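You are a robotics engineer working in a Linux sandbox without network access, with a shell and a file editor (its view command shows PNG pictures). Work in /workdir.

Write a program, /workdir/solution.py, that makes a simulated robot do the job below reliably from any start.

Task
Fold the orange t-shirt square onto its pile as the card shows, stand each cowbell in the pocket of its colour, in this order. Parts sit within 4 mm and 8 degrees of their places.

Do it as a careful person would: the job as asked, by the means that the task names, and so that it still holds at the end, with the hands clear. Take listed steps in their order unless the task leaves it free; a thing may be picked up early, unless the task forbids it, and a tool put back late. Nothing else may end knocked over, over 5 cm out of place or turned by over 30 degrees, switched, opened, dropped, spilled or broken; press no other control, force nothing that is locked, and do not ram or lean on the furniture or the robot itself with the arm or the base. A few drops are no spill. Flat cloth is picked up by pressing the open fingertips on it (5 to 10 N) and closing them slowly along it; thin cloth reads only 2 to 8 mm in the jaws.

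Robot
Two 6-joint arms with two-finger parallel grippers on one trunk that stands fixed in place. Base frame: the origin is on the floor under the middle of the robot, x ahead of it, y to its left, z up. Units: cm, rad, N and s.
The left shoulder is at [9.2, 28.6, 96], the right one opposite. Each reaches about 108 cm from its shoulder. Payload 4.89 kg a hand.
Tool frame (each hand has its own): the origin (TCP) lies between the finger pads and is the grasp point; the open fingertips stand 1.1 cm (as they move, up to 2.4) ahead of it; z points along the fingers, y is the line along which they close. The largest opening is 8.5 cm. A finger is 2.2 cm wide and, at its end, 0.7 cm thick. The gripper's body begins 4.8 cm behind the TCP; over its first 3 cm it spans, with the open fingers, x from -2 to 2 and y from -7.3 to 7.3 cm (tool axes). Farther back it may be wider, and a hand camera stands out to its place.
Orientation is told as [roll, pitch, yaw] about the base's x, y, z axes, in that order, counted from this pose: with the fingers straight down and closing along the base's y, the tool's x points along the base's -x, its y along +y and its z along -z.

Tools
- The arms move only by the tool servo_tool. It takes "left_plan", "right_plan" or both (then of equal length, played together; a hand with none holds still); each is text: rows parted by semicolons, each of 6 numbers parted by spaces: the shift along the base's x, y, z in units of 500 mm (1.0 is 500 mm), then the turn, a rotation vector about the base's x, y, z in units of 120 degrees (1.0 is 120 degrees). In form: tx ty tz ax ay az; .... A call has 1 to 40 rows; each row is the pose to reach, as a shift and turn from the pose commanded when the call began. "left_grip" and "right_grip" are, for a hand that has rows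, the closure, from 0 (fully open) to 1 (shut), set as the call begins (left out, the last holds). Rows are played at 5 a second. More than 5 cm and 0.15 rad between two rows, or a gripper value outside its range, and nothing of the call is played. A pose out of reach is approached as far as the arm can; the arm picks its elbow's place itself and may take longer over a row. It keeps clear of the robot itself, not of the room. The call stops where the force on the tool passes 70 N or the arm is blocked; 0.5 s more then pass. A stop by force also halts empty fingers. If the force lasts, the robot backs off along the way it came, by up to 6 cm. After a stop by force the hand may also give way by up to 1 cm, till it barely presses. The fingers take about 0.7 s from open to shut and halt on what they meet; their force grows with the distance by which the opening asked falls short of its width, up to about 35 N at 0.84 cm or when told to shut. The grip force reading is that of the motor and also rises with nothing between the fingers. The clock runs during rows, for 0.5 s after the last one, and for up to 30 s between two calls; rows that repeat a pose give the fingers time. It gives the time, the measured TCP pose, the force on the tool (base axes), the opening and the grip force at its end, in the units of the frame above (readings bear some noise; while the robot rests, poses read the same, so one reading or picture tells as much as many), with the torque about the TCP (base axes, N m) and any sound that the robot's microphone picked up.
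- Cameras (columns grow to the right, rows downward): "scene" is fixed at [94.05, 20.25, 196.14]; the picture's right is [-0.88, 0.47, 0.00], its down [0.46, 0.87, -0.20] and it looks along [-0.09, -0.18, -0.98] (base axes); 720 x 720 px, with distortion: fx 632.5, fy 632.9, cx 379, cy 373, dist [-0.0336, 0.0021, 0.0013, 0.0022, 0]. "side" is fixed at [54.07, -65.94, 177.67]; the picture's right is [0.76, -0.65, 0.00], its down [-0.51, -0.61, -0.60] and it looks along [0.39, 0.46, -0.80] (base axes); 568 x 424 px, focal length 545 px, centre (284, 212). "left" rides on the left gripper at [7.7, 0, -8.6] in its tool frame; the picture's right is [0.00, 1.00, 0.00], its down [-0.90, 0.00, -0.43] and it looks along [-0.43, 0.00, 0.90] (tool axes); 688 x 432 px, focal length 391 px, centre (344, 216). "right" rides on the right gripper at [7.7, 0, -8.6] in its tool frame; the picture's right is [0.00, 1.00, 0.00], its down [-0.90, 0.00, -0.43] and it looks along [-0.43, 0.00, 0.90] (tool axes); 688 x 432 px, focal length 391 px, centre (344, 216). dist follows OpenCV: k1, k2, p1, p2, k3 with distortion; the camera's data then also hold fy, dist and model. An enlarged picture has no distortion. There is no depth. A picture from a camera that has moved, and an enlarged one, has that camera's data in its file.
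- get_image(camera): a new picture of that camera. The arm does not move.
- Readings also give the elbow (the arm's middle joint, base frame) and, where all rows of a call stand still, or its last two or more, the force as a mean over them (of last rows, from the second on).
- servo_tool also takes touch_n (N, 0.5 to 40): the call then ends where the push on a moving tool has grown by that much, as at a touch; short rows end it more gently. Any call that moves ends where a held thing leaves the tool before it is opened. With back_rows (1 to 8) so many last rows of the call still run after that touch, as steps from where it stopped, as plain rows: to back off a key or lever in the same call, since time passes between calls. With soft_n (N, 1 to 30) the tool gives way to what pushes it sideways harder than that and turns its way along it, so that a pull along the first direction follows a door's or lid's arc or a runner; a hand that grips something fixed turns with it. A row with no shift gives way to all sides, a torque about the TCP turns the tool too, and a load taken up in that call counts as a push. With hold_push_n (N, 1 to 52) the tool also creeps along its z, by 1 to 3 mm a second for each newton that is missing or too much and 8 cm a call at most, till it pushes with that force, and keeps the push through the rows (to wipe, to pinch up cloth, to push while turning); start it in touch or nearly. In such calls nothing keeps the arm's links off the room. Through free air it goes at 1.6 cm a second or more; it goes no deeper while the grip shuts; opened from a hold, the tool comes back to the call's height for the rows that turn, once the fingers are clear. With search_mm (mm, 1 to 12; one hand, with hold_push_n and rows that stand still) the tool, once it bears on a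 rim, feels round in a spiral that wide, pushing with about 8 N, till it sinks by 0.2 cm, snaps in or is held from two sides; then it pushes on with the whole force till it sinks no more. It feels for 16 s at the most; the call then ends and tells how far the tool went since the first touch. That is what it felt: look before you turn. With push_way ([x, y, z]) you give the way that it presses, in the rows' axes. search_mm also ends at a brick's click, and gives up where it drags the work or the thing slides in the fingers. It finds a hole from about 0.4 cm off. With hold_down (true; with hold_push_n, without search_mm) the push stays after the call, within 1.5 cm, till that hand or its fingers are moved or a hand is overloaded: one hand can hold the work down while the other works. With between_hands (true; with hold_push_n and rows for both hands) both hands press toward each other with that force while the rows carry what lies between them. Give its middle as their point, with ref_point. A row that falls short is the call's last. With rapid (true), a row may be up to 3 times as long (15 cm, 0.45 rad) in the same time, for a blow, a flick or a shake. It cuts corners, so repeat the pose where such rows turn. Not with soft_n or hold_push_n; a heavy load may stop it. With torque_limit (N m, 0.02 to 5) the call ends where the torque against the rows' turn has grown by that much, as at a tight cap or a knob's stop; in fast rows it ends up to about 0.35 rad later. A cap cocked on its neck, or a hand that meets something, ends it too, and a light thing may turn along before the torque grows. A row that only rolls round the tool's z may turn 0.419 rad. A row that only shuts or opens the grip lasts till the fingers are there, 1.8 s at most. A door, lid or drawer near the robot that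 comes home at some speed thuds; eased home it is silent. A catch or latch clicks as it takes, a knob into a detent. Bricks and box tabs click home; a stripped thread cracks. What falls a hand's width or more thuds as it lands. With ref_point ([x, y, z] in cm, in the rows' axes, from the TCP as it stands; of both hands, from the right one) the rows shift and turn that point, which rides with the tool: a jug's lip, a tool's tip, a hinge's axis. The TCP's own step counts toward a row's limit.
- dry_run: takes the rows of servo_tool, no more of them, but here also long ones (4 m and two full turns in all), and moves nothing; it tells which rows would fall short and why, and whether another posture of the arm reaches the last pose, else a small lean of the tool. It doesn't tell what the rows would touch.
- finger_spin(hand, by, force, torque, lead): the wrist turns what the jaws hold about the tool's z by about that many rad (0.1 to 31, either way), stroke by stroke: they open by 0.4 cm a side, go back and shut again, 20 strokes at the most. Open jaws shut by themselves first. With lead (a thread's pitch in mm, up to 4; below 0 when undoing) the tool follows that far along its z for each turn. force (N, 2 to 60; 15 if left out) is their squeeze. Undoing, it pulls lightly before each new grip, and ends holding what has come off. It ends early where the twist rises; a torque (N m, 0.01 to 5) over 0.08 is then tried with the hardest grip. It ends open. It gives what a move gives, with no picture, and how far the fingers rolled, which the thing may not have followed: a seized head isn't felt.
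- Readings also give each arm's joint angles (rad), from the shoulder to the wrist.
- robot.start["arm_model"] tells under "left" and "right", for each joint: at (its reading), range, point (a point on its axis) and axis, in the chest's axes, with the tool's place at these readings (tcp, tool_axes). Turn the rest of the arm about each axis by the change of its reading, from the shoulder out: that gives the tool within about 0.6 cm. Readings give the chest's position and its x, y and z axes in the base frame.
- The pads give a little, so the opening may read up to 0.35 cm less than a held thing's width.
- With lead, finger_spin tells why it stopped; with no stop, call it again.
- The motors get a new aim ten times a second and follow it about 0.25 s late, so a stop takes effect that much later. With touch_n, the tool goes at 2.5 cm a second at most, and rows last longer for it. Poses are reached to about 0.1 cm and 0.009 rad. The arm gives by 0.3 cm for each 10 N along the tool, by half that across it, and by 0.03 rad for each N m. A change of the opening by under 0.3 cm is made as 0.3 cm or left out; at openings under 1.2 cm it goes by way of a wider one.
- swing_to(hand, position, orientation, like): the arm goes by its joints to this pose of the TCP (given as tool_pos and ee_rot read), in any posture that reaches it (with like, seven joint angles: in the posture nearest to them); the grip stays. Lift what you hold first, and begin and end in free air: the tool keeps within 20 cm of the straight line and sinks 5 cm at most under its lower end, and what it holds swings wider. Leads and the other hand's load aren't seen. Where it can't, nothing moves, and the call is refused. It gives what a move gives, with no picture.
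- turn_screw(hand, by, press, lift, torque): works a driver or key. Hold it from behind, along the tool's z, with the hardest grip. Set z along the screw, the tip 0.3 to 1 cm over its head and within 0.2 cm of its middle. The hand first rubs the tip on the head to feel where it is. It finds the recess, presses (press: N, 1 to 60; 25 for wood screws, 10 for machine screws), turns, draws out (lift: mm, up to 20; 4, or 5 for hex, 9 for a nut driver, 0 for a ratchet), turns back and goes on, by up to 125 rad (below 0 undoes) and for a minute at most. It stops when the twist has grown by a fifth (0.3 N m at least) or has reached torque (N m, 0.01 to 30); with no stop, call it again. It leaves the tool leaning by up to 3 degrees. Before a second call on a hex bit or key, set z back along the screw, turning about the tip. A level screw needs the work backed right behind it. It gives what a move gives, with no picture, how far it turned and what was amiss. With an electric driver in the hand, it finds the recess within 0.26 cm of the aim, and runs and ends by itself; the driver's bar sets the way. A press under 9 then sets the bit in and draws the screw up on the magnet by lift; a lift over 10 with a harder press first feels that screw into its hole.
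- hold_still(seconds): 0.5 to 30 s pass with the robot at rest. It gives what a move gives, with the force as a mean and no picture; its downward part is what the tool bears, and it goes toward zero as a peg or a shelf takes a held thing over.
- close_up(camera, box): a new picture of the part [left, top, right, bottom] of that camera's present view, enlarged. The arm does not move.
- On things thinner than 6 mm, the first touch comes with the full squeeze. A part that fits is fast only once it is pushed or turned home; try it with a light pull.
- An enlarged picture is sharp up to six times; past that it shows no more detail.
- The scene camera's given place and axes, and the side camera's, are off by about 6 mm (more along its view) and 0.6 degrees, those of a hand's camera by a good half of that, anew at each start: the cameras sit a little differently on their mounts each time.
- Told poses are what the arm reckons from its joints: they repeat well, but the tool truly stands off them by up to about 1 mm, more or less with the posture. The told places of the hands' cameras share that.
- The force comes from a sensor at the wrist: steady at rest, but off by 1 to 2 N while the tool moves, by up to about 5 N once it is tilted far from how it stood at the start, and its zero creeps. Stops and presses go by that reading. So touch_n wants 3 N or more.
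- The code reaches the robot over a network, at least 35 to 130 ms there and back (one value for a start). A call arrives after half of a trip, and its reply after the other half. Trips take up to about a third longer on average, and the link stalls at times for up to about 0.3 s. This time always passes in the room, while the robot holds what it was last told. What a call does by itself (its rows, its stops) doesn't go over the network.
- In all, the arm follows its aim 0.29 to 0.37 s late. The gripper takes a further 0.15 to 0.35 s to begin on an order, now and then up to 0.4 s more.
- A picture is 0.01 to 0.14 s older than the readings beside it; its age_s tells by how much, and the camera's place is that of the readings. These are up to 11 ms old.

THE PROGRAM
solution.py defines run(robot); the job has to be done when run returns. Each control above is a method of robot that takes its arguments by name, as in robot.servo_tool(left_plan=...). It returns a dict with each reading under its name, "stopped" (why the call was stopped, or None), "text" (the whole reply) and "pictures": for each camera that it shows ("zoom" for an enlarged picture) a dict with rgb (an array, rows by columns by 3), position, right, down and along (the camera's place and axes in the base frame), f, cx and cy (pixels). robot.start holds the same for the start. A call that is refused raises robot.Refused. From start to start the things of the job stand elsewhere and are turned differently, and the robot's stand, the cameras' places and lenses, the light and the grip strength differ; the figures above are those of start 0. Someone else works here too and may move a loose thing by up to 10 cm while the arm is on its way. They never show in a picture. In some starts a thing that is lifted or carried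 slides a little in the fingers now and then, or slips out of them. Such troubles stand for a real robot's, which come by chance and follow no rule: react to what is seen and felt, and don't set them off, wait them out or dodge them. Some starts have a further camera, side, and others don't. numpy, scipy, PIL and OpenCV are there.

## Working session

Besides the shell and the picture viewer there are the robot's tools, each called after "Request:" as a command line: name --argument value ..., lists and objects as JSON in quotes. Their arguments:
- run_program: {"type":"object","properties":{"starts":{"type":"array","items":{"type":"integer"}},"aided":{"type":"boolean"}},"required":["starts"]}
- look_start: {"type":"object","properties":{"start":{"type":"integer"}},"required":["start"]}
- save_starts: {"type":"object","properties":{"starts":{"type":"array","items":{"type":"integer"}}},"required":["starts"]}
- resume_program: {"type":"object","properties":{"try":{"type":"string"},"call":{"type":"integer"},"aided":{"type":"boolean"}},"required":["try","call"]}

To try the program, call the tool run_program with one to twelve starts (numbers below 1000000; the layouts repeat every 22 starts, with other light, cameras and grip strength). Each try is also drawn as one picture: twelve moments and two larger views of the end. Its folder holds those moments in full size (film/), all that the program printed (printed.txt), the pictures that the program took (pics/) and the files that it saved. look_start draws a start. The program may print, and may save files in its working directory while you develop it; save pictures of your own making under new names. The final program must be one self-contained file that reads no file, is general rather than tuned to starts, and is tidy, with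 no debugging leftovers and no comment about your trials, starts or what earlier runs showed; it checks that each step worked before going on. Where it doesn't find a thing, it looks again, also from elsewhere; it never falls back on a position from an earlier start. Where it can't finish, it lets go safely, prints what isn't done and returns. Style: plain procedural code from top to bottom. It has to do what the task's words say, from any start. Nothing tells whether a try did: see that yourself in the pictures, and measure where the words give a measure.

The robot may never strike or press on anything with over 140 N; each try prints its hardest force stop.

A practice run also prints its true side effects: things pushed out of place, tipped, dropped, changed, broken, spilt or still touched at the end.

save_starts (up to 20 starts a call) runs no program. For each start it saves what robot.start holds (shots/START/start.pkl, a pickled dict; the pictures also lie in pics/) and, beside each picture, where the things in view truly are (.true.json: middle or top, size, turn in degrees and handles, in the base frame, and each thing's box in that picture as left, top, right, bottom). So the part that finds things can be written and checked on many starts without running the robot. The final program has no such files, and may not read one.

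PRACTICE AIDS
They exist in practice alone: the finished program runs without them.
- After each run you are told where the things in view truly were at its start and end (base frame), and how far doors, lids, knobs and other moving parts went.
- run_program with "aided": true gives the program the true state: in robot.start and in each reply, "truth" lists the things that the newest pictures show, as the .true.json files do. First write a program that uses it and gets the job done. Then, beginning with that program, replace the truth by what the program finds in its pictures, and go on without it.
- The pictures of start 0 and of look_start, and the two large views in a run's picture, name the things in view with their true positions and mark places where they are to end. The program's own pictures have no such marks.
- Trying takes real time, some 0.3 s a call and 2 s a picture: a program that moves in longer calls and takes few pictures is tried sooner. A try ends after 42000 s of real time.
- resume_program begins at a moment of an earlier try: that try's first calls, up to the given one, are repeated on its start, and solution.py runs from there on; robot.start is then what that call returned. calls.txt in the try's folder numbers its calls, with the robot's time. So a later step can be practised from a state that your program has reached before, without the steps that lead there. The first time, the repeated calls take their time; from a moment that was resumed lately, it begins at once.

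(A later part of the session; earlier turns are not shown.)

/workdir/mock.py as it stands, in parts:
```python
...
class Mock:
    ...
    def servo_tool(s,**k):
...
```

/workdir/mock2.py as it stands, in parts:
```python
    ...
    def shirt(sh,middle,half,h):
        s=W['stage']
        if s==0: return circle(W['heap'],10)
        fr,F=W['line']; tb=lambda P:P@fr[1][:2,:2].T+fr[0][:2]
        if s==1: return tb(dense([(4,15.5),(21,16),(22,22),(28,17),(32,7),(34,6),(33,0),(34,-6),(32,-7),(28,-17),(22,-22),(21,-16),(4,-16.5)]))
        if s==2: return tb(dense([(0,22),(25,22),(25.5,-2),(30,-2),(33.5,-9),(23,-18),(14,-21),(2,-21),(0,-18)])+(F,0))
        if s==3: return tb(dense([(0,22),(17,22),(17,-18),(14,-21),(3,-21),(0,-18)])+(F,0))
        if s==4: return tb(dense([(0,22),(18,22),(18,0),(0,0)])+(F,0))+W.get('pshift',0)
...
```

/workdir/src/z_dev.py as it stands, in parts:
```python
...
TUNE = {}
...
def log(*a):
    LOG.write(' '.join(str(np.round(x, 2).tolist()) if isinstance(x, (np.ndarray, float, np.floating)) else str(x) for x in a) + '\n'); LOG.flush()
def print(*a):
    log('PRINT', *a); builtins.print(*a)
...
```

View /workdir/tmp/a.jpg

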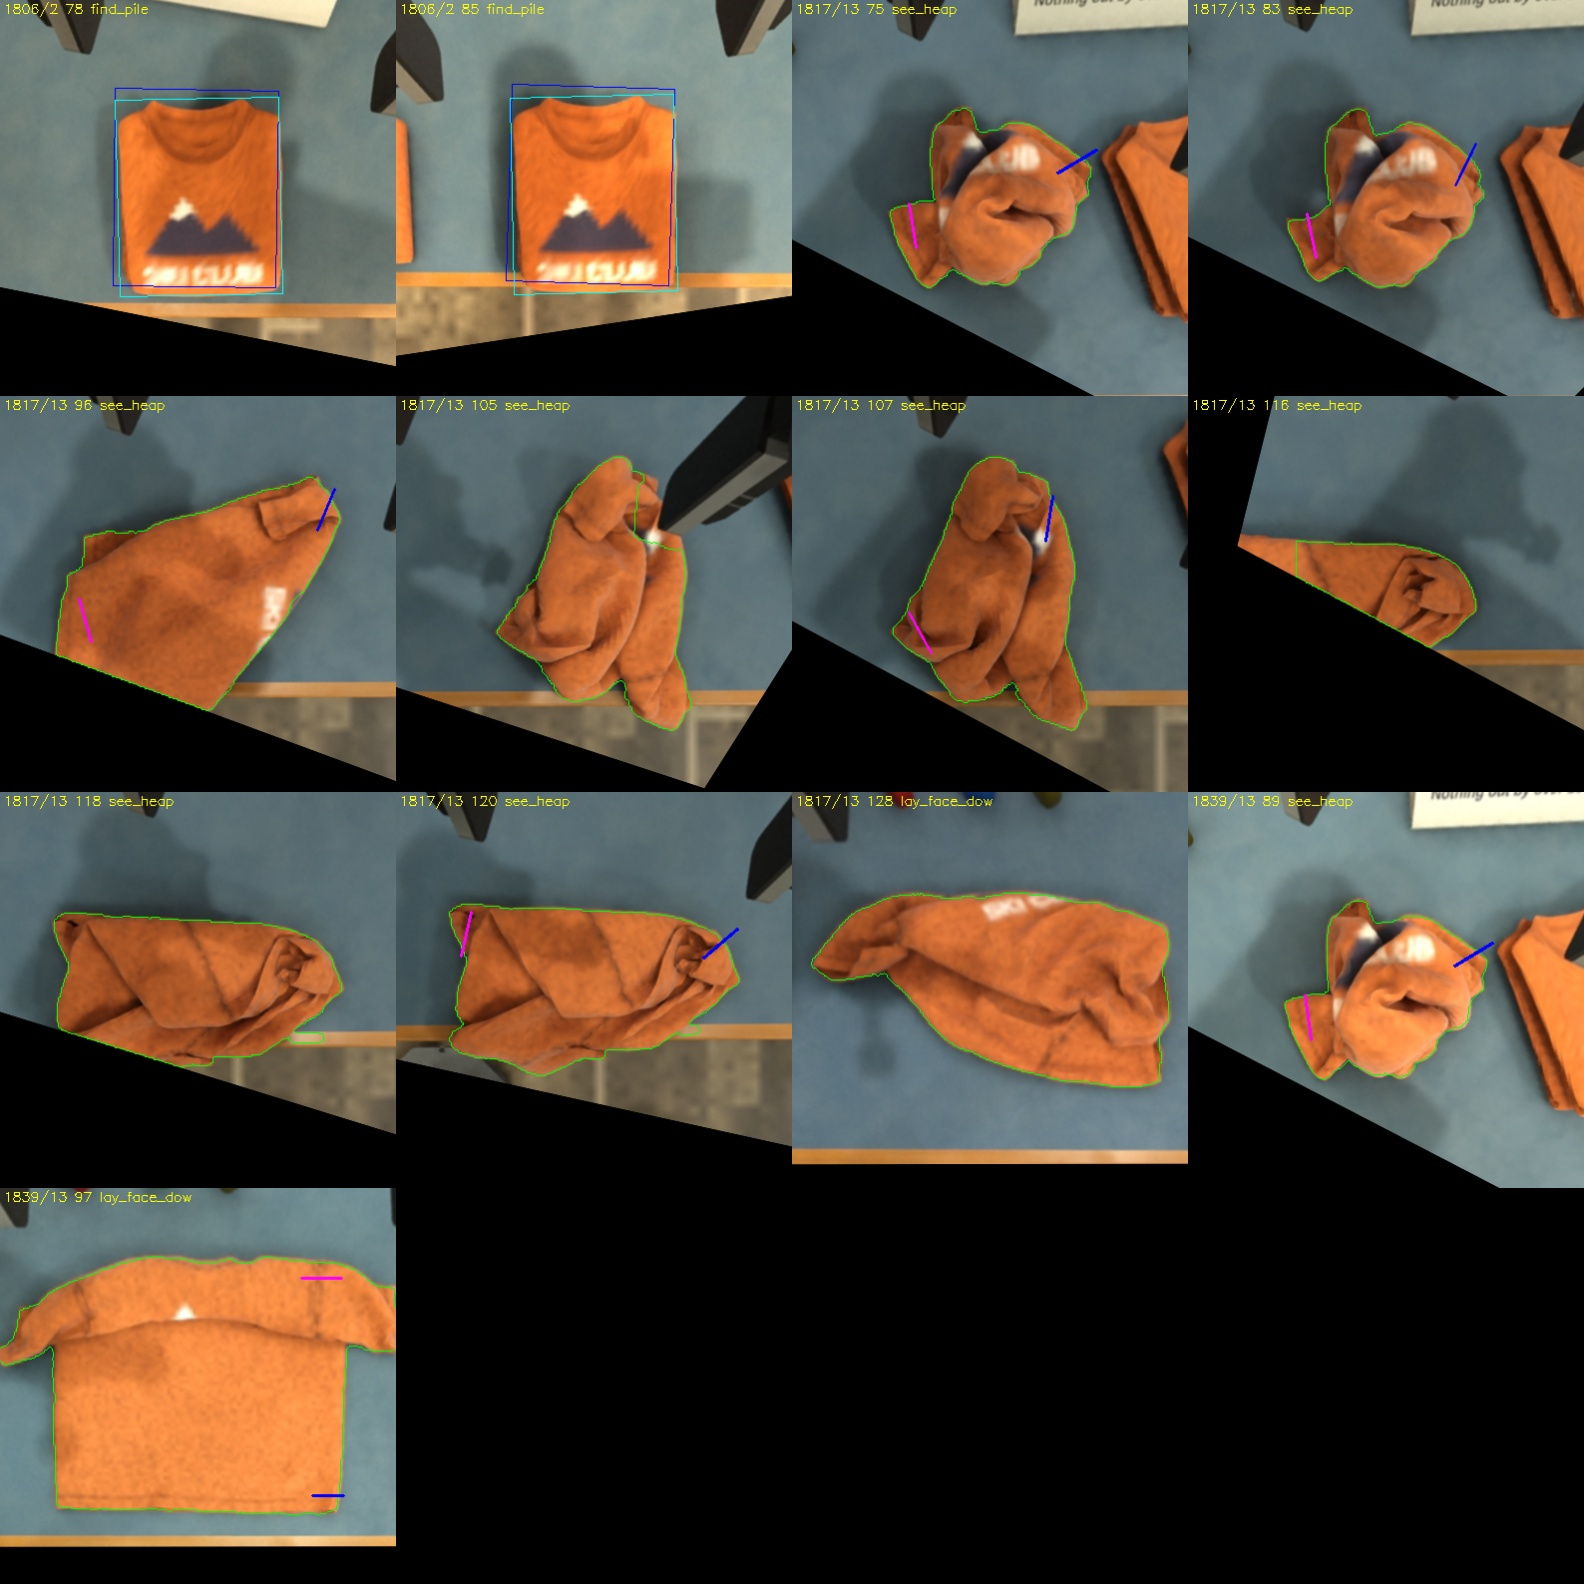

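```bash
cd /workdir && python3 - <<'E'
import glob,re,collections
rows=[]
for f in sorted(glob.glob('runs/0[12]*/log.txt')):
    L=open(f).read().splitlines()
    for i,l in enumerate(L):
        if l.startswith('PINCH') and ' True ' in l:
            p=L[i-1]; ws=re.findall(r'\| (\w) .*? w(\S+) g(\d+)',p)
            nxt=next((x for x in L[i+1:i+4] if re.match(r'\d+ ',x)),'')
            wn=re.findall(r'\| (\w) .*? w(\S+) g(\d+)',nxt)
            rows.append((f.split('/')[1],l.split()[1].split('<')[0],ws,wn,'STOP' in nxt))
print(len(rows))
print(collections.Counter(int(g)//5*5 for r in rows for _,w,g in r[2]))
for r in rows:
    if any(int(g)<30 or float(w)<0.18 for _,w,g in r[2]) or r[4]: print(r)
E
grep -E '^ *(86|87|79|80)\b' runs/025_start1817/calls.txt | cut -c1-300; head -3 runs/025_start1817/calls.txt | cut -c1-200
```

```text
426
Counter({35: 182, 20: 180, 30: 141, 40: 124, 25: 70, 5: 51, 10: 39, 15: 21, 45: 14, 0: 10})
('015_start1320', 'lay_face_down', [('l', '0.32', '36'), ('r', '0.56', '19')], [('l', '0.32', '36'), ('r', '0.28', '36')], False)
('015_start1343', 'lay_face_down', [('l', '0.31', '39'), ('r', '0.43', '11')], [('l', '0.29', '40'), ('r', '0.41', '9')], False)
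('015_start1366', 'lay_face_down', [('l', '0.29', '40'), ('r', '0.39', '13')], [('l', '0.29', '40'), ('r', '0.36', '12')], False)
('015_start1390', 'lay_face_down', [('l', '0.32', '37'), ('r', '0.40', '8')], [('l', '0.29', '37'), ('r', '0.35', '6')], False)
('015_start1413', 'lay_face_down', [('l', '0.32', '42'), ('r', '0.61', '23')], [('l', '0.32', '41'), ('r', '0.32', '42')], False)
('015_start1436', 'spread_shirt', [('l', '0.56', '6'), ('r', '0.33', '30')], [('l', '0.52', '6'), ('r', '0.29', '30')], False)
('015_start1436', 'lay_face_down', [('l', '0.33', '30'), ('r', '0.56', '16')], [('l', '0.29', '30'), ('r', '0.36', '30')], False)
('015_start1460', 'spread_shirt', [('l', '0.48', '7'), ('r', '0.39', '8')], [('l', '0.48', '7'), ('r', '0.36', '7')], False)
('015_start1460', 'lay_face_down', [('l', '0.21', '29'), ('r', '0.57', '11')], [('l', '0.21', '29'), ('r', '0.36', '28')], False)
('015_start1533', 'spread_shirt', [('l', '0.48', '10'), ('r', '0.29', '39')], [('l', '0.48', '10'), ('r', '0.29', '40')], False)
('015_start1559', 'lay_face_down', [('l', '0.24', '40'), ('r', '0.27', '13')], [('l', '0.21', '41'), ('r', '0.24', '12')], False)
('016_start1584', 'spread_shirt', [('l', '0.53', '10'), ('r', '0.27', '38')], [('l', '0.48', '9'), ('r', '0.27', '38')], False)
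('016_start1584', 'lay_face_down', [('l', '0.32', '38'), ('r', '0.32', '14')], [('l', '0.27', '38'), ('r', '0.27', '14')], False)
('016_start1584', 'draw_onto_pile', [('r', '0.61', '10')], [('r', '0.44', '38')], False)
('016_start1584', 'nudge', [('r', '0.71', '22')], [('r', '0.67', '21')], False)
('016_start1584', 'nudge', [('r', '0.44', '13')], [('r', '0.36', '38')], False)
('016_start1585', 'spread_shirt', [('l', '0.52', '7'), ('r', '0.23', '31')], [('l', '0.52', '7'), ('r', '0.23', '31')], False)
('016_start1585', 'lay_face_down', [('l', '0.33', '31'), ('r', '0.56', '12')], [('l', '0.29', '31'), ('r', '0.33', '31')], False)
('016_start1587', 'draw_onto_pile', [('r', '0.55', '29')], [('r', '0.55', '27')], False)
('016_start1589', 'lay_face_down', [('l', '0.32', '34'), ('r', '0.41', '12')], [('l', '0.32', '33'), ('r', '0.35', '10')], False)
('016_start1591', 'lay_face_down', [('l', '0.29', '45'), ('r', '0.48', '24')], [('l', '0.23', '44'), ('r', '0.33', '45')], False)
('016_start1592', 'lay_face_down', [('l', '0.24', '30'), ('r', '0.48', '11')], [('l', '0.24', '31'), ('r', '0.32', '31')], False)
('016_start1592', 'nudge', [('r', '0.48', '19')], [('r', '0.48', '19')], False)
('016_start1592', 'nudge', [('r', '0.48', '28')], [('r', '0.45', '30')], False)
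('016_start1601', 'lay_face_down', [('l', '0.57', '23'), ('r', '0.23', '34')], [('l', '0.47', '21'), ('r', '0.23', '34')], False)
('016_start1602', 'spread_shirt', [('l', '0.44', '20'), ('r', '0.32', '19')], [('l', '0.44', '20'), ('r', '0.28', '20')], False)
('016_start1602', 'lay_face_down', [('l', '0.32', '20'), ('r', '0.60', '10')], [('l', '0.32', '20'), ('r', '0.36', '20')], False)
('016_start1602', 'fold_far_side', [('l', '0.24', '19'), ('r', '0.36', '19')], [('l', '0.24', '20'), ('r', '0.32', '20')], False)
('016_start1602', 'fold_in_half', [('l', '0.36', '20'), ('r', '0.28', '20')], [('l', '0.32', '19'), ('r', '0.24', '20')], False)
('016_start1602', 'draw_onto_pile', [('r', '0.76', '8')], [('r', '0.64', '5')], False)
('016_start1602', 'nudge', [('r', '0.64', '10')], [('r', '0.48', '20')], False)
('016_start1602', 'nudge', [('r', '0.72', '6')], [('r', '0.60', '4')], False)
('016_start1604', 'spread_shirt', [('l', '0.51', '7'), ('r', '0.29', '23')], [('l', '0.45', '23'), ('r', '0.29', '22')], False)
('016_start1604', 'lay_face_down', [('l', '0.35', '23'), ('r', '0.61', '6')], [('l', '0.32', '23'), ('r', '0.29', '23')], False)
('016_start1604', 'fold_far_side', [('l', '0.24', '23'), ('r', '0.24', '22')], [('l', '0.24', '22'), ('r', '0.24', '23')], False)
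('016_start1604', 'fold_in_half', [('l', '0.40', '23'), ('r', '0.24', '23')], [('l', '0.35', '22'), ('r', '0.24', '23')], False)
('016_start1604', 'draw_onto_pile', [('r', '0.83', '5')], [('r', '0.51', '22')], False)
('016_start1604', 'nudge', [('r', '0.64', '17')], [('r', '0.64', '17')], False)
('016_start1604', 'nudge', [('r', '0.83', '12')], [('r', '0.64', '13')], False)
('018_start1628', 'spread_shirt', [('l', '0.45', '28'), ('r', '0.33', '28')], [('l', '0.45', '28'), ('r', '0.27', '28')], False)
('018_start1628', 'lay_face_down', [('l', '0.27', '28'), ('r', '0.36', '28')], [('l', '0.27', '28'), ('r', '0.33', '28')], False)
('018_start1628', 'fold_far_side', [('l', '0.24', '28'), ('r', '0.27', '28')], [('l', '0.24', '28'), ('r', '0.27', '28')], False)
('018_start1628', 'fold_in_half', [('l', '0.36', '28'), ('r', '0.33', '28')], [('l', '0.33', '28'), ('r', '0.33', '28')], False)
('018_start1628', 'lift_onto_pile', [('l', '0.60', '28'), ('r', '0.72', '20')], [('l', '0.57', '27'), ('r', '0.60', '16')], False)
('018_start1629', 'spread_shirt', [('l', '0.56', '4'), ('r', '0.32', '22')], [('l', '0.52', '3'), ('r', '0.32', '22')], False)
('018_start1629', 'lay_face_down', [('l', '0.36', '22'), ('r', '0.72', '13')], [('l', '0.36', '22'), ('r', '0.44', '7')], False)
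('018_start1629', 'fold_far_side', [('l', '0.24', '22'), ('r', '0.28', '21')], [('l', '0.24', '22'), ('r', '0.28', '21')], False)
('018_start1629', 'fold_in_half', [('l', '0.20', '22'), ('r', '0.36', '22')], [('l', '0.20', '22'), ('r', '0.36', '22')], False)
('018_start1629', 'lift_onto_pile', [('l', '0.52', '22'), ('r', '0.80', '22')], [('l', '0.40', '22'), ('r', '0.52', '22')], False)
('018_start1631', 'spread_shirt', [('l', '0.44', '22'), ('r', '0.31', '22')], [('l', '0.44', '22'), ('r', '0.24', '21')], False)
('018_start1631', 'lay_face_down', [('l', '0.61', '10'), ('r', '0.24', '22')], [('l', '0.41', '21'), ('r', '0.24', '22')], False)
('018_start1631', 'fold_far_side', [('l', '0.27', '22'), ('r', '0.24', '21')], [('l', '0.27', '22'), ('r', '0.20', '22')], False)
('018_start1631', 'fold_in_half', [('l', '0.27', '22'), ('r', '0.48', '22')], [('l', '0.27', '22'), ('r', '0.44', '22')], False)
('018_start1631', 'lift_onto_pile', [('l', '0.75', '22'), ('r', '0.85', '21')], [('l', '0.54', '22'), ('r', '0.51', '22')], False)
('018_start1632', 'spread_shirt', [('l', '0.43', '29'), ('r', '0.29', '29')], [('l', '0.43', '29'), ('r', '0.29', '29')], False)
('018_start1632', 'lay_face_down', [('l', '0.23', '28'), ('r', '0.40', '29')], [('l', '0.23', '29'), ('r', '0.29', '28')], False)
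('018_start1632', 'fold_far_side', [('l', '0.20', '28'), ('r', '0.29', '29')], [('l', '0.20', '29'), ('r', '0.29', '29')], False)
('018_start1632', 'fold_in_half', [('l', '0.29', '29'), ('r', '0.29', '29')], [('l', '0.29', '29'), ('r', '0.29', '29')], False)
('018_start1632', 'lift_onto_pile', [('l', '0.56', '28'), ('r', '0.92', '28')], [('l', '0.49', '29'), ('r', '0.85', '26')], False)
('018_start1633', 'spread_shirt', [('l', '0.44', '29'), ('r', '0.30', '45')], [('l', '0.44', '28'), ('r', '0.22', '45')], False)
('018_start1633', 'fold_in_half', [('l', '0.41', '12'), ('r', '0.18', '45')], [('l', '0.37', '10'), ('r', '0.18', '45')], False)
('018_start1635', 'spread_shirt', [('l', '0.52', '8'), ('r', '0.23', '33')], [('l', '0.52', '8'), ('r', '0.23', '32')], False)
('018_start1635', 'lay_face_down', [('l', '0.33', '33'), ('r', '0.52', '16')], [('l', '0.33', '32'), ('r', '0.36', '33')], False)
('018_start1636', 'lay_face_down', [('l', '0.33', '38'), ('r', '0.72', '4')], [('l', '0.33', '38'), ('r', '0.28', '36')], False)
('018_start1636', 'fold_in_half', [('l', '0.15', '37'), ('r', '0.35', '11')], [('l', '0.15', '38'), ('r', '0.33', '9')], False)
('018_start1641', 'spread_shirt', [('l', '0.48', '15'), ('r', '0.24', '37')], [('l', '0.40', '37'), ('r', '0.20', '37')], False)
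('018_start1641', 'lay_face_down', [('l', '0.55', '7'), ('r', '0.20', '37')], [('l', '0.33', '36'), ('r', '0.20', '37')], False)
('018_start1645', 'spread_shirt', [('l', '0.55', '6'), ('r', '0.20', '23')], [('l', '0.44', '23'), ('r', '0.20', '23')], False)
('018_start1645', 'lay_face_down', [('l', '0.64', '16'), ('r', '0.24', '23')], [('l', '0.40', '23'), ('r', '0.24', '23')], False)
('018_start1645', 'fold_far_side', [('l', '0.33', '22'), ('r', '0.24', '23')], [('l', '0.29', '23'), ('r', '0.24', '23')], False)
('018_start1645', 'fold_in_half', [('l', '0.24', '23'), ('r', '0.24', '23')], [('l', '0.20', '23'), ('r', '0.24', '23')], False)
('018_start1645', 'lift_onto_pile', [('l', '0.64', '23'), ('r', '0.79', '23')], [('l', '0.53', '23'), ('r', '0.68', '23')], False)
('018_start1647', 'lift_onto_pile', [('l', '0.77', '19'), ('r', '0.64', '42')], [('l', '0.67', '16'), ('r', '0.61', '42')], False)
('019_start1650', 'lay_face_down', [('l', '0.28', '44'), ('r', '0.40', '13')], [('l', '0.28', '44'), ('r', '0.40', '12')], False)
('019_start1651', 'lay_face_down', [('l', '0.32', '44'), ('r', '0.65', '6')], [('l', '0.27', '44'), ('r', '0.35', '44')], False)
('019_start1651', 'fold_in_half', [('l', '0.16', '44'), ('r', '0.43', '8')], [('l', '0.16', '44'), ('r', '0.35', '5')], False)
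('019_start1652', 'lay_face_down', [('l', '0.20', '40'), ('r', '0.32', '28')], [('l', '0.20', '40'), ('r', '0.27', '37')], False)
('019_start1653', 'lay_face_down', [('l', '0.45', '4'), ('r', '0.24', '33')], [('l', '0.33', '33'), ('r', '0.24', '33')], False)
('019_start1654', 'spread_shirt', [('l', '0.44', '21'), ('r', '0.27', '21')], [('l', '0.44', '21'), ('r', '0.27', '21')], False)
('019_start1654', 'lay_face_down', [('l', '0.36', '21'), ('r', '0.65', '10')], [('l', '0.32', '21'), ('r', '0.32', '20')], False)
('019_start1654', 'fold_far_side', [('l', '0.32', '21'), ('r', '0.27', '21')], [('l', '0.27', '21'), ('r', '0.27', '21')], False)
('019_start1654', 'fold_in_half', [('l', '0.32', '20'), ('r', '0.36', '21')], [('l', '0.27', '21'), ('r', '0.32', '21')], False)
('019_start1654', 'lift_onto_pile', [('l', '0.71', '21'), ('r', '0.83', '20')], [('l', '0.59', '20'), ('r', '0.68', '21')], False)
('019_start1657', 'lay_face_down', [('l', '0.31', '30'), ('r', '0.44', '17')], [('l', '0.31', '31'), ('r', '0.36', '30')], False)
('019_start1660', 'lay_face_down', [('l', '0.29', '35'), ('r', '0.48', '8')], [('l', '0.29', '35'), ('r', '0.44', '7')], False)
('019_start1662', 'spread_shirt', [('l', '0.43', '22'), ('r', '0.24', '22')], [('l', '0.43', '21'), ('r', '0.24', '22')], False)
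('019_start1662', 'lay_face_down', [('l', '0.29', '22'), ('r', '0.43', '6')], [('l', '0.29', '22'), ('r', '0.41', '6')], False)
('019_start1662', 'fold_far_side', [('l', '0.24', '22'), ('r', '0.29', '22')], [('l', '0.24', '22'), ('r', '0.29', '22')], False)
('019_start1662', 'fold_in_half', [('l', '0.29', '22'), ('r', '0.36', '22')], [('l', '0.24', '22'), ('r', '0.36', '22')], False)
('019_start1662', 'lift_onto_pile', [('l', '0.67', '22'), ('r', '0.72', '22')], [('l', '0.55', '22'), ('r', '0.55', '21')], False)
('019_start1663', 'spread_shirt', [('l', '0.48', '17'), ('r', '0.15', '39')], [('l', '0.41', '40'), ('r', '0.15', '40')], False)
('019_start1664', 'spread_shirt', [('l', '0.53', '22'), ('r', '0.47', '45')], [('l', '0.40', '45'), ('r', '0.00', '32')], True)
('019_start1669', 'fold_in_half', [('l', '0.52', '8'), ('r', '0.40', '33')], [('l', '0.49', '6'), ('r', '0.40', '32')], False)
('021_start1697', 'spread_shirt', [('l', '0.43', '29'), ('r', '0.29', '13')], [('l', '0.43', '29'), ('r', '0.24', '12')], False)
('021_start1697', 'lay_face_down', [('l', '0.40', '29'), ('r', '0.24', '29')], [('l', '0.29', '29'), ('r', '0.24', '28')], False)
('021_start1697', 'fold_far_side', [('l', '0.32', '29'), ('r', '0.36', '29')], [('l', '0.29', '29'), ('r', '0.36', '29')], False)
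('021_start1697', 'fold_in_half', [('l', '0.24', '29'), ('r', '0.29', '29')], [('l', '0.24', '29'), ('r', '0.29', '29')], False)
('021_start1697', 'lift_onto_pile', [('l', '0.53', '29'), ('r', '0.79', '29')], [('l', '0.48', '28'), ('r', '0.65', '29')], False)
('021_start1699', 'spread_shirt', [('l', '0.61', '5'), ('r', '0.23', '24')], [('l', '0.55', '4'), ('r', '0.23', '23')], False)
('021_start1699', 'lay_face_down', [('l', '0.32', '24'), ('r', '0.84', '8')], [('l', '0.32', '24'), ('r', '0.35', '23')], False)
('021_start1699', 'fold_far_side', [('l', '0.23', '24'), ('r', '0.32', '24')], [('l', '0.23', '24'), ('r', '0.29', '24')], False)
('021_start1699', 'fold_in_half', [('l', '0.41', '7'), ('r', '0.29', '24')], [('l', '0.29', '5'), ('r', '0.23', '24')], False)
('021_start1699', 'lift_onto_pile', [('l', '0.52', '24'), ('r', '0.81', '24')], [('l', '0.49', '24'), ('r', '0.61', '24')], False)
('021_start1700', 'spread_shirt', [('l', '0.57', '5'), ('r', '0.33', '23')], [('l', '0.57', '4'), ('r', '0.33', '23')], False)
('021_start1700', 'lay_face_down', [('l', '0.27', '23'), ('r', '0.51', '9')], [('l', '0.24', '23'), ('r', '0.36', '23')], False)
('021_start1700', 'fold_far_side', [('l', '0.24', '23'), ('r', '0.24', '24')], [('l', '0.24', '23'), ('r', '0.24', '22')], False)
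('021_start1700', 'fold_in_half', [('l', '0.63', '6'), ('r', '0.27', '23')], [('l', '0.36', '23'), ('r', '0.27', '23')], False)
('021_start1700', 'lift_onto_pile', [('l', '0.75', '24'), ('r', '0.81', '23')], [('l', '0.63', '23'), ('r', '0.69', '23')], False)
('021_start1703', 'spread_shirt', [('l', '0.44', '24'), ('r', '0.28', '23')], [('l', '0.44', '23'), ('r', '0.28', '23')], False)
('021_start1703', 'lay_face_down', [('l', '0.36', '22'), ('r', '0.52', '11')], [('l', '0.32', '23'), ('r', '0.32', '23')], False)
('021_start1703', 'fold_far_side', [('l', '0.24', '22'), ('r', '0.28', '23')], [('l', '0.24', '23'), ('r', '0.28', '23')], False)
('021_start1703', 'fold_in_half', [('l', '0.32', '23'), ('r', '0.32', '23')], [('l', '0.28', '23'), ('r', '0.32', '22')], False)
('021_start1703', 'lift_onto_pile', [('l', '0.80', '23'), ('r', '0.84', '22')], [('l', '0.64', '22'), ('r', '0.68', '22')], False)
('021_start1705', 'spread_shirt', [('l', '0.43', '23'), ('r', '0.32', '24')], [('l', '0.43', '24'), ('r', '0.32', '24')], False)
('021_start1705', 'lay_face_down', [('l', '0.24', '24'), ('r', '0.68', '6')], [('l', '0.24', '24'), ('r', '0.36', '24')], False)
('021_start1705', 'fold_far_side', [('l', '0.24', '24'), ('r', '0.32', '24')], [('l', '0.24', '24'), ('r', '0.32', '24')], False)
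('021_start1705', 'fold_in_half', [('l', '0.29', '24'), ('r', '0.43', '23')], [('l', '0.24', '24'), ('r', '0.43', '24')], False)
('021_start1705', 'lift_onto_pile', [('l', '0.40', '24'), ('r', '0.84', '24')], [('l', '0.36', '24'), ('r', '0.68', '24')], False)
('021_start1707', 'spread_shirt', [('l', '0.65', '6'), ('r', '0.20', '30')], [('l', '0.65', '5'), ('r', '0.15', '30')], False)
('021_start1707', 'lift_onto_pile', [('l', '0.65', '30'), ('r', '0.68', '29')], [('l', '0.55', '30'), ('r', '0.55', '30')], False)
< truncated lines 123-124 >
...r', '0.29', '34')], [('l', '0.48', '8'), ('r', '0.29', '33')], False)
('021_start1709', 'lay_face_down', [('l', '0.33', '34'), ('r', '0.52', '13')], [('l', '0.33', '34'), ('r', '0.36', '34')], False)
('021_start1710', 'lay_face_down', [('l', '0.33', '36'), ('r', '0.43', '19')], [('l', '0.26', '36'), ('r', '0.36', '36')], False)
('021_start1711', 'spread_shirt', [('l', '0.61', '4'), ('r', '0.29', '35')], [('l', '0.41', '35'), ('r', '0.29', '35')], False)
('021_start1712', 'spread_shirt', [('l', '0.48', '20'), ('r', '0.33', '20')], [('l', '0.44', '19'), ('r', '0.33', '20')], False)
('021_start1712', 'lay_face_down', [('l', '0.33', '20'), ('r', '0.53', '11')], [('l', '0.29', '20'), ('r', '0.35', '20')], False)
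('021_start1712', 'fold_far_side', [('l', '0.24', '20'), ('r', '0.29', '20')], [('l', '0.24', '20'), ('r', '0.24', '20')], False)
('021_start1712', 'fold_in_half', [('l', '0.29', '20'), ('r', '0.53', '13')], [('l', '0.29', '20'), ('r', '0.40', '20')], False)
('021_start1712', 'lift_onto_pile', [('l', '0.79', '20'), ('r', '0.84', '20')], [('l', '0.64', '20'), ('r', '0.68', '20')], False)
('021_start1714', 'lay_face_down', [('l', '0.32', '40'), ('r', '0.60', '9')], [('l', '0.28', '40'), ('r', '0.32', '39')], False)
('021_start1714', 'fold_in_half', [('l', '0.16', '40'), ('r', '0.32', '10')], [('l', '0.16', '40'), ('r', '0.32', '10')], False)
('023_start1719', 'spread_shirt', [('l', '0.46', '24'), ('r', '0.30', '24')], [('l', '0.46', '24'), ('r', '0.23', '23')], False)
('023_start1719', 'lay_face_down', [('l', '0.34', '23'), ('r', '0.23', '24')], [('l', '0.34', '24'), ('r', '0.23', '24')], False)
('023_start1719', 'fold_far_side', [('l', '0.27', '24'), ('r', '0.23', '24')], [('l', '0.27', '24'), ('r', '0.23', '24')], False)
('023_start1719', 'fold_in_half', [('l', '0.27', '24'), ('r', '0.30', '24')], [('l', '0.23', '24'), ('r', '0.27', '24')], False)
('023_start1719', 'lift_onto_pile', [('l', '0.80', '18'), ('r', '0.87', '23')], [('l', '0.65', '14'), ('r', '0.61', '24')], False)
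('023_start1720', 'lay_face_down', [('l', '0.31', '40'), ('r', '0.51', '7')], [('l', '0.27', '40'), ('r', '0.43', '4')], False)
('023_start1725', 'spread_shirt', [('l', '0.49', '13'), ('r', '0.29', '43')], [('l', '0.49', '12'), ('r', '0.29', '42')], False)
('023_start1726', 'fold_in_half', [('l', '0.17', '43'), ('r', '0.23', '43')], [('l', '0.17', '43'), ('r', '0.23', '42')], False)
('023_start1727', 'spread_shirt', [('l', '0.44', '20'), ('r', '0.30', '21')], [('l', '0.44', '20'), ('r', '0.30', '20')], False)
('023_start1727', 'lay_face_down', [('l', '0.37', '21'), ('r', '0.52', '8')], [('l', '0.33', '21'), ('r', '0.41', '21')], False)
('023_start1727', 'fold_far_side', [('l', '0.22', '21'), ('r', '0.33', '21')], [('l', '0.22', '21'), ('r', '0.30', '21')], False)
('023_start1727', 'fold_in_half', [('l', '0.33', '21'), ('r', '0.33', '20')], [('l', '0.33', '21'), ('r', '0.30', '20')], False)
('023_start1727', 'lift_onto_pile', [('l', '0.70', '21'), ('r', '0.85', '21')], [('l', '0.55', '20'), ('r', '0.63', '21')], False)
('023_start1730', 'lay_face_down', [('l', '0.68', '4'), ('r', '0.24', '34')], [('l', '0.36', '34'), ('r', '0.24', '34')], False)
('023_start1732', 'spread_shirt', [('l', '0.48', '11'), ('r', '0.24', '36')], [('l', '0.48', '11'), ('r', '0.24', '37')], False)
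('023_start1732', 'lay_face_down', [('l', '0.31', '37'), ('r', '0.68', '6')], [('l', '0.31', '37'), ('r', '0.31', '37')], False)
('023_start1732', 'fold_in_half', [('l', '0.24', '37'), ('r', '0.41', '11')], [('l', '0.20', '37'), ('r', '0.31', '9')], False)
('023_start1734', 'lay_face_down', [('l', '0.33', '35'), ('r', '0.65', '6')], [('l', '0.28', '35'), ('r', '0.33', '35')], False)
('023_start1735', 'spread_shirt', [('l', '0.52', '7'), ('r', '0.29', '31')], [('l', '0.52', '6'), ('r', '0.29', '31')], False)
('023_start1735', 'lay_face_down', [('l', '0.31', '30'), ('r', '0.57', '20')], [('l', '0.31', '30'), ('r', '0.36', '31')], False)
('023_start1736', 'spread_shirt', [('l', '0.43', '24'), ('r', '0.29', '24')], [('l', '0.43', '23'), ('r', '0.29', '23')], False)
('023_start1736', 'lay_face_down', [('l', '0.36', '24'), ('r', '0.56', '12')], [('l', '0.32', '24'), ('r', '0.36', '23')], False)
('023_start1736', 'fold_far_side', [('l', '0.23', '24'), ('r', '0.23', '24')], [('l', '0.23', '24'), ('r', '0.23', '24')], False)
('023_start1736', 'fold_in_half', [('l', '0.32', '24'), ('r', '0.49', '6')], [('l', '0.32', '24'), ('r', '0.40', '4')], False)
('023_start1736', 'lift_onto_pile', [('l', '0.65', '24'), ('r', '0.85', '24')], [('l', '0.56', '24'), ('r', '0.65', '24')], False)
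('023_start1752', 'spread_shirt', [('l', '0.53', '4'), ('r', '0.31', '30')], [('l', '0.53', '4'), ('r', '0.31', '31')], False)
('023_start1752', 'lay_face_down', [('l', '0.76', '4'), ('r', '0.25', '31')], [('l', '0.36', '30'), ('r', '0.25', '31')], False)
('023_start1752', 'fold_far_side', [('l', '0.25', '31'), ('r', '0.36', '10')], [('l', '0.25', '31'), ('r', '0.36', '9')], False)
('023_start1752', 'lift_onto_pile', [('l', '0.53', '31'), ('r', '0.56', '24')], [('l', '0.48', '31'), ('r', '0.48', '21')], False)
('023_start1754', 'spread_shirt', [('l', '0.49', '10'), ('r', '0.23', '39')], [('l', '0.43', '10'), ('r', '0.23', '39')], False)
('023_start1754', 'lay_face_down', [('l', '0.33', '39'), ('r', '0.43', '18')], [('l', '0.33', '39'), ('r', '0.33', '38')], False)
('023_start1754', 'fold_in_half', [('l', '0.36', '29'), ('r', '0.33', '39')], [('l', '0.33', '39'), ('r', '0.26', '39')], False)
('024_start1760', 'spread_shirt', [('l', '0.56', '6'), ('r', '0.32', '29')], [('l', '0.52', '6'), ('r', '0.28', '28')], False)
('024_start1760', 'lay_face_down', [('l', '0.32', '29'), ('r', '0.60', '8')], [('l', '0.32', '29'), ('r', '0.36', '29')], False)
('024_start1760', 'fold_far_side', [('l', '0.32', '28'), ('r', '0.32', '28')], [('l', '0.32', '29'), ('r', '0.32', '29')], False)
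('024_start1760', 'fold_in_half', [('l', '0.28', '28'), ('r', '0.64', '4')], [('l', '0.28', '28'), ('r', '0.32', '29')], False)
('024_start1760', 'lift_onto_pile', [('l', '0.64', '29'), ('r', '0.71', '29')], [('l', '0.56', '28'), ('r', '0.60', '28')], False)
('024_start1763', 'spread_shirt', [('l', '0.43', '20'), ('r', '0.35', '21')], [('l', '0.43', '21'), ('r', '0.29', '21')], False)
('024_start1763', 'lay_face_down', [('l', '0.41', '20'), ('r', '0.23', '20')], [('l', '0.41', '21'), ('r', '0.23', '21')], False)
('024_start1763', 'fold_far_side', [('l', '0.32', '21'), ('r', '0.23', '21')], [('l', '0.29', '21'), ('r', '0.23', '21')], False)
('024_start1763', 'fold_in_half', [('l', '0.43', '3'), ('r', '0.64', '9')], [('l', '0.23', '21'), ('r', '0.35', '21')], False)
('024_start1763', 'lift_onto_pile', [('l', '0.67', '22'), ('r', '0.96', '21')], [('l', '0.55', '21'), ('r', '0.64', '21')], False)
('024_start1768', 'spread_shirt', [('l', '0.43', '21'), ('r', '0.31', '20')], [('l', '0.43', '20'), ('r', '0.31', '21')], False)
('024_start1768', 'lay_face_down', [('l', '0.31', '21'), ('r', '0.43', '22')], [('l', '0.31', '21'), ('r', '0.37', '21')], False)
('024_start1768', 'fold_far_side', [('l', '0.31', '21'), ('r', '0.25', '20')], [('l', '0.31', '21'), ('r', '0.25', '21')], False)
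('024_start1768', 'fold_in_half', [('l', '0.28', '21'), ('r', '0.59', '5')], [('l', '0.28', '21'), ('r', '0.28', '20')], False)
('024_start1768', 'lift_onto_pile', [('l', '0.71', '21'), ('r', '0.84', '21')], [('l', '0.59', '21'), ('r', '0.65', '21')], False)
('024_start1771', 'spread_shirt', [('l', '0.44', '22'), ('r', '0.23', '22')], [('l', '0.44', '22'), ('r', '0.23', '22')], False)
('024_start1771', 'lay_face_down', [('l', '0.37', '22'), ('r', '0.60', '10')], [('l', '0.32', '22'), ('r', '0.37', '22')], False)
('024_start1771', 'fold_far_side', [('l', '0.28', '22'), ('r', '0.32', '21')], [('l', '0.28', '22'), ('r', '0.28', '22')], False)
('024_start1771', 'fold_in_half', [('l', '0.28', '22'), ('r', '0.39', '22')], [('l', '0.28', '22'), ('r', '0.39', '22')], False)
('024_start1771', 'lift_onto_pile', [('l', '0.53', '22'), ('r', '0.85', '22')], [('l', '0.44', '22'), ('r', '0.71', '22')], False)
('024_start1772', 'spread_shirt', [('l', '0.45', '26'), ('r', '0.32', '27')], [('l', '0.45', '27'), ('r', '0.29', '27')], False)
('024_start1772', 'lay_face_down', [('l', '0.26', '26'), ('r', '0.48', '15')], [('l', '0.26', '26'), ('r', '0.35', '27')], False)
('024_start1772', 'fold_far_side', [('l', '0.26', '26'), ('r', '0.29', '27')], [('l', '0.26', '27'), ('r', '0.29', '27')], False)
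('024_start1772', 'fold_in_half', [('l', '0.16', '24'), ('r', '0.58', '6')], [('l', '0.16', '23'), ('r', '0.32', '26')], False)
('024_start1772', 'lift_onto_pile', [('l', '0.67', '27'), ('r', '0.70', '27')], [('l', '0.61', '27'), ('r', '0.64', '27')], False)
('024_start1773', 'spread_shirt', [('l', '0.48', '15'), ('r', '0.16', '27')], [('l', '0.45', '27'), ('r', '0.16', '27')], False)
('024_start1773', 'lay_face_down', [('l', '0.51', '27'), ('r', '0.24', '27')], [('l', '0.45', '27'), ('r', '0.24', '26')], False)
('024_start1773', 'fold_far_side', [('l', '0.35', '27'), ('r', '0.29', '27')], [('l', '0.32', '27'), ('r', '0.24', '27')], False)
('024_start1773', 'fold_in_half', [('l', '0.35', '26'), ('r', '0.29', '27')], [('l', '0.35', '26'), ('r', '0.24', '27')], False)
('024_start1773', 'lift_onto_pile', [('l', '0.48', '27'), ('r', '0.88', '27')], [('l', '0.35', '27'), ('r', '0.72', '27')], False)
('024_start1774', 'spread_shirt', [('l', '0.48', '10'), ('r', '0.29', '40')], [('l', '0.48', '9'), ('r', '0.24', '40')], False)
('024_start1774', 'fold_in_half', [('l', '0.48', '6'), ('r', '0.29', '40')], [('l', '0.15', '40'), ('r', '0.29', '40')], False)
('024_start1776', 'spread_shirt', [('l', '0.48', '21'), ('r', '0.28', '20')], [('l', '0.44', '22'), ('r', '0.24', '21')], False)
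('024_start1776', 'lay_face_down', [('l', '0.36', '20'), ('r', '0.60', '10')], [('l', '0.32', '21'), ('r', '0.36', '21')], False)
('024_start1776', 'fold_far_side', [('l', '0.24', '21'), ('r', '0.32', '21')], [('l', '0.24', '21'), ('r', '0.28', '21')], False)
('024_start1776', 'fold_in_half', [('l', '0.32', '20'), ('r', '0.80', '5')], [('l', '0.28', '20'), ('r', '0.36', '20')], False)
('024_start1776', 'lift_onto_pile', [('l', '0.68', '21'), ('r', '0.88', '20')], [('l', '0.64', '21'), ('r', '0.68', '21')], False)
('024_start1777', 'spread_shirt', [('l', '0.44', '35'), ('r', '0.16', '36')], [('l', '0.40', '36'), ('r', '0.16', '35')], False)
('024_start1793', 'lay_face_down', [('l', '0.56', '4'), ('r', '0.36', '33')], [('l', '0.28', '34'), ('r', '0.32', '32')], False)
('024_start1796', 'spread_shirt', [('l', '0.43', '27'), ('r', '0.36', '27')], [('l', '0.41', '27'), ('r', '0.31', '27')], False)
('024_start1796', 'lay_face_down', [('l', '0.43', '27'), ('r', '0.24', '27')], [('l', '0.41', '27'), ('r', '0.24', '26')], False)
('024_start1796', 'fold_far_side', [('l', '0.24', '26'), ('r', '0.24', '27')], [('l', '0.24', '27'), ('r', '0.24', '27')], False)
('024_start1796', 'fold_in_half', [('l', '0.31', '27'), ('r', '0.36', '26')], [('l', '0.29', '27'), ('r', '0.36', '27')], False)
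('024_start1796', 'lift_onto_pile', [('l', '0.67', '27'), ('r', '0.89', '27')], [('l', '0.55', '27'), ('r', '0.77', '26')], False)
('024_start1798', 'lay_face_down', [('l', '0.28', '37'), ('r', '0.64', '28')], [('l', '0.24', '38'), ('r', '0.32', '38')], False)
('024_start1798', 'fold_in_half', [('l', '0.28', '38'), ('r', '0.44', '7')], [('l', '0.28', '38'), ('r', '0.44', '7')], False)
('025_start1805', 'spread_shirt', [('l', '0.44', '22'), ('r', '0.23', '22')], [('l', '0.44', '22'), ('r', '0.23', '22')], False)
('025_start1805', 'lay_face_down', [('l', '0.31', '22'), ('r', '0.44', '7')], [('l', '0.31', '22'), ('r', '0.39', '6')], False)
('025_start1805', 'fold_far_side', [('l', '0.23', '22'), ('r', '0.23', '22')], [('l', '0.23', '22'), ('r', '0.23', '22')], False)
('025_start1805', 'fold_in_half', [('l', '0.29', '22'), ('r', '0.39', '22')], [('l', '0.21', '22'), ('r', '0.36', '22')], False)
('025_start1805', 'lift_onto_pile', [('l', '0.68', '22'), ('r', '0.75', '22')], [('l', '0.60', '22'), ('r', '0.65', '22')], False)
('025_start1807', 'lay_face_down', [('l', '0.49', '6'), ('r', '0.24', '37')], [('l', '0.32', '37'), ('r', '0.24', '37')], False)
('025_start1811', 'spread_shirt', [('l', '0.44', '19'), ('r', '0.27', '19')], [('l', '0.44', '20'), ('r', '0.27', '20')], False)
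('025_start1811', 'lay_face_down', [('l', '0.36', '20'), ('r', '0.44', '20')], [('l', '0.36', '20'), ('r', '0.40', '20')], False)
('025_start1811', 'fold_far_side', [('l', '0.23', '20'), ('r', '0.27', '20')], [('l', '0.23', '20'), ('r', '0.23', '20')], False)
('025_start1811', 'fold_in_half', [('l', '0.32', '20'), ('r', '0.71', '8')], [('l', '0.32', '20'), ('r', '0.63', '6')], False)
('025_start1811', 'lift_onto_pile', [('l', '0.67', '20'), ('r', '0.71', '20')], [('l', '0.61', '19'), ('r', '0.61', '20')], False)
('025_start1817', 'spread_shirt', [('l', '0.48', '35'), ('r', '0.15', '5')], [('l', '0.48', '35'), ('r', '0.03', '0')], True)
('025_start1817', 'spread_shirt', [('l', '0.36', '8'), ('r', '0.41', '35')], [('l', '0.00', '29'), ('r', '0.41', '36')], True)
('025_start1817', 'spread_shirt', [('l', '0.44', '34'), ('r', '0.44', '34')], [('l', '0.41', '35'), ('r', '0.00', '28')], True)
('025_start1820', 'lay_face_down', [('l', '0.32', '37'), ('r', '0.40', '24')], [('l', '0.32', '36'), ('r', '0.36', '35')], False)
('025_start1820', 'fold_in_half', [('l', '0.40', '8'), ('r', '0.20', '37')], [('l', '0.36', '8'), ('r', '0.20', '37')], False)
('025_start1821', 'spread_shirt', [('l', '0.48', '12'), ('r', '0.33', '35')], [('l', '0.40', '35'), ('r', '0.24', '35')], False)
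('025_start1821', 'lay_face_down', [('l', '0.73', '5'), ('r', '0.24', '35')], [('l', '0.40', '35'), ('r', '0.24', '35')], False)
('025_start1821', 'fold_in_half', [('l', '0.15', '35'), ('r', '0.29', '35')], [('l', '0.11', '35'), ('r', '0.24', '34')], False)
('025_start1839', 'spread_shirt', [('l', '0.53', '8'), ('r', '0.20', '35')], [('l', '0.53', '7'), ('r', '0.17', '35')], False)
('025_start1839', 'lay_face_down', [('l', '0.53', '24'), ('r', '0.23', '35')], [('l', '0.43', '22'), ('r', '0.23', '34')], False)
('025_start1839', 'fold_in_half', [('l', '0.23', '15'), ('r', '0.26', '35')], [('l', '0.23', '15'), ('r', '0.26', '35')], False)
('025_start1842', 'lay_face_down', [('l', '0.28', '40'), ('r', '0.69', '25')], [('l', '0.28', '40'), ('r', '0.32', '40')], False)
('025_start1842', 'fold_in_half', [('l', '0.15', '40'), ('r', '0.32', '40')], [('l', '0.15', '40'), ('r', '0.32', '40')], False)
('025_start1843', 'spread_shirt', [('l', '0.36', '39'), ('r', '0.20', '14')], [('l', '0.36', '39'), ('r', '0.20', '14')], False)
('025_start1843', 'fold_in_half', [('l', '0.48', '7'), ('r', '0.32', '38')], [('l', '0.24', '39'), ('r', '0.28', '39')], False)
79 193.7 s servo_tool
80 195.9 s servo_tool
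86 212.0 s servo_tool
87 219.3 s servo_tool
1 3.1 s servo_tool
2 3.1 s get_image
3 9.7 s servo_tool
```

```bash
cd /workdir
cat > solution.py <<'E'
def run(robot):
    def show(tag, r):
        print(tag, [(round(r[h + "_gripper_width"], 2), round(r[h + "_finger_force"], 1)) for h in ("left", "right")], r["stopped"])
    still = "0 0 0 0 0 0; 0 0 0 0 0 0"
    show("start", dict(robot.start, stopped=None))
    show("wait", robot.servo_tool(right_plan=still))
    show("again", robot.servo_tool(right_plan=still, right_grip=1.0))
    show("again2", robot.servo_tool(right_plan=still, right_grip=1.0, left_plan=still, left_grip=1.0))
    show("lift", robot.servo_tool(right_plan="0 0 0.04 0 0 0; 0 0 0.08 0 0 0", left_plan="0 0 0.04 0 0 0; 0 0 0.08 0 0 0"))
    show("again3", robot.servo_tool(right_plan=still, right_grip=1.0))
E
```

```text
(no output)
```

Request:
resume_program --try "025_start1817" --call 86 --aided true

```text
start 1817: the program ran to its end; ended at 217 s after 5 calls; force stops 0; side effects: prize tee is still touched; picture: runs/026_start1817/film.png
truly, at the start (base frame, cm): orange t-shirt middle [87.7, -16.1, 77.5], its own corners (two of the hem, then the upper outer ends) [[84.4, -19.3, 74.3], [88.0, -17.4, 74.1], [95.7, -19.2, 74.1], [80.0, -9.0, 74.1]], the middle of its top edge [91.2, -11.8, 74.7], 21% lying open; prize board middle [48.7, 16.9, 75.2], turned 140.0 degrees; gold cowbell middle [65.8, -3.4, 76.9], turned -101.0 degrees; silver cowbell middle [37.3, 20.0, 76.9], turned 57.0 degrees; red cowbell middle [62.8, 16.5, 76.9], turned -99.0 degrees; green cowbell middle [46.7, 0.4, 76.9], turned 129.0 degrees; blue cowbell middle [73.6, -1.2, 76.9], turned -50.0 degrees
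truly, at the end (base frame, cm): orange t-shirt middle [88.4, -16.5, 77.3], its own corners (two of the hem, then the upper outer ends) [[84.3, -19.3, 74.3], [88.1, -17.3, 74.1], [97.6, -18.5, 74.9], [78.6, -11.7, 78.3]], the middle of its top edge [90.8, -11.7, 74.4], 20% lying open; prize board middle [51.5, 29.4, 75.2], turned 139.0 degrees; gold cowbell middle [84.0, 14.3, 76.9], turned -99.0 degrees; silver cowbell middle [37.3, 20.0, 76.9], turned 57.0 degrees; red cowbell middle [72.2, 25.9, 76.9], turned -94.0 degrees; green cowbell middle [65.9, 32.3, 76.9], turned 128.0 degrees; blue cowbell middle [78.7, 19.5, 76.9], turned -53.0 degrees; folded orange t-shirt middle [104.2, -32.0, 75.0], turned -29.0 degrees; folded orange t-shirt middle [104.7, -34.1, 77.1], turned -25.0 degrees; folding card middle [125.4, -11.1, 87.3], turned -42.0 degrees
start [(0.48, 35.5), (0.15, 4.9)] None
wait [(0.48, 35.3), (0.15, 4.5)] None
again [(0.48, 34.7), (0.15, 4.5)] None
again2 [(0.48, 35.0), (0.15, 4.5)] None
lift [(0.48, 34.7), (0.2, 5.1)] None
again3 [(0.48, 34.9), (0.2, 4.9)] None
```

```bash
cd /workdir && cat > solution.py <<'E'
def run(robot):
    def show(tag, r):
        print(tag, round(r["time"], 1), [(round(r[h + "_gripper_width"], 2), round(r[h + "_finger_force"], 1)) for h in ("left", "right")], r["stopped"])
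    still = "0 0 0 0 0 0; 0 0 0 0 0 0"
    show("ease", robot.servo_tool(right_plan=still, right_grip=1 - 0.6 / 8.5))
    show("shut", robot.servo_tool(right_plan=still, right_grip=1.0))
    show("wait", robot.servo_tool(right_plan=still))
    show("easeL", robot.servo_tool(left_plan=still, left_grip=1 - 0.9 / 8.5))
    show("shutL", robot.servo_tool(left_plan=still, left_grip=1.0))
    show("lift", robot.servo_tool(right_plan="0 0 0.04 0 0 0; 0 0 0.08 0 0 0", left_plan="0 0 0.04 0 0 0; 0 0 0.08 0 0 0"))
E
```

```text
(no output)
```

Request:
resume_program --try "025_start1817" --call 86

```text
start 1817: the program ran to its end; ended at 222 s after 6 calls; force stops 0; side effects: prize tee is still touched; picture: runs/027_start1817/film.png
truly, at the start (base frame, cm): orange t-shirt middle [87.7, -16.1, 77.5], its own corners (two of the hem, then the upper outer ends) [[84.4, -19.3, 74.3], [88.0, -17.4, 74.1], [95.7, -19.2, 74.1], [80.0, -9.0, 74.1]], the middle of its top edge [91.2, -11.8, 74.7], 21% lying open; prize board middle [48.7, 16.9, 75.2], turned 140.0 degrees; gold cowbell middle [65.8, -3.4, 76.9], turned -101.0 degrees; silver cowbell middle [37.3, 20.0, 76.9], turned 57.0 degrees; red cowbell middle [62.8, 16.5, 76.9], turned -99.0 degrees; green cowbell middle [46.7, 0.4, 76.9], turned 129.0 degrees; blue cowbell middle [73.6, -1.2, 76.9], turned -50.0 degrees
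truly, at the end (base frame, cm): orange t-shirt middle [88.4, -16.5, 77.3], its own corners (two of the hem, then the upper outer ends) [[84.3, -19.3, 74.3], [88.1, -17.3, 74.1], [97.5, -18.5, 74.8], [78.6, -11.7, 78.3]], the middle of its top edge [90.8, -11.7, 74.4], 20% lying open; prize board middle [51.5, 29.4, 75.2], turned 139.0 degrees; gold cowbell middle [84.0, 14.3, 76.9], turned -99.0 degrees; silver cowbell middle [37.3, 20.0, 76.9], turned 57.0 degrees; red cowbell middle [72.2, 25.9, 76.9], turned -94.0 degrees; green cowbell middle [65.9, 32.3, 76.9], turned 128.0 degrees; blue cowbell middle [78.7, 19.5, 76.9], turned -53.0 degrees; folded orange t-shirt middle [104.2, -32.0, 75.0], turned -29.0 degrees; folded orange t-shirt middle [104.7, -34.1, 77.1], turned -25.0 degrees; folding card middle [125.4, -11.1, 87.3], turned -42.0 degrees
ease 214.2 [(0.48, 35.3), (0.56, 0.2)] None
shut 215.7 [(0.48, 34.5), (0.15, 34.9)] None
wait 216.7 [(0.48, 34.7), (0.15, 35.2)] None
easeL 219.4 [(0.88, 0.9), (0.15, 34.9)] None
shutL 220.9 [(0.53, 25.1), (0.15, 35.1)] None
lift 222.1 [(0.53, 24.5), (0.15, 35.0)] None
```

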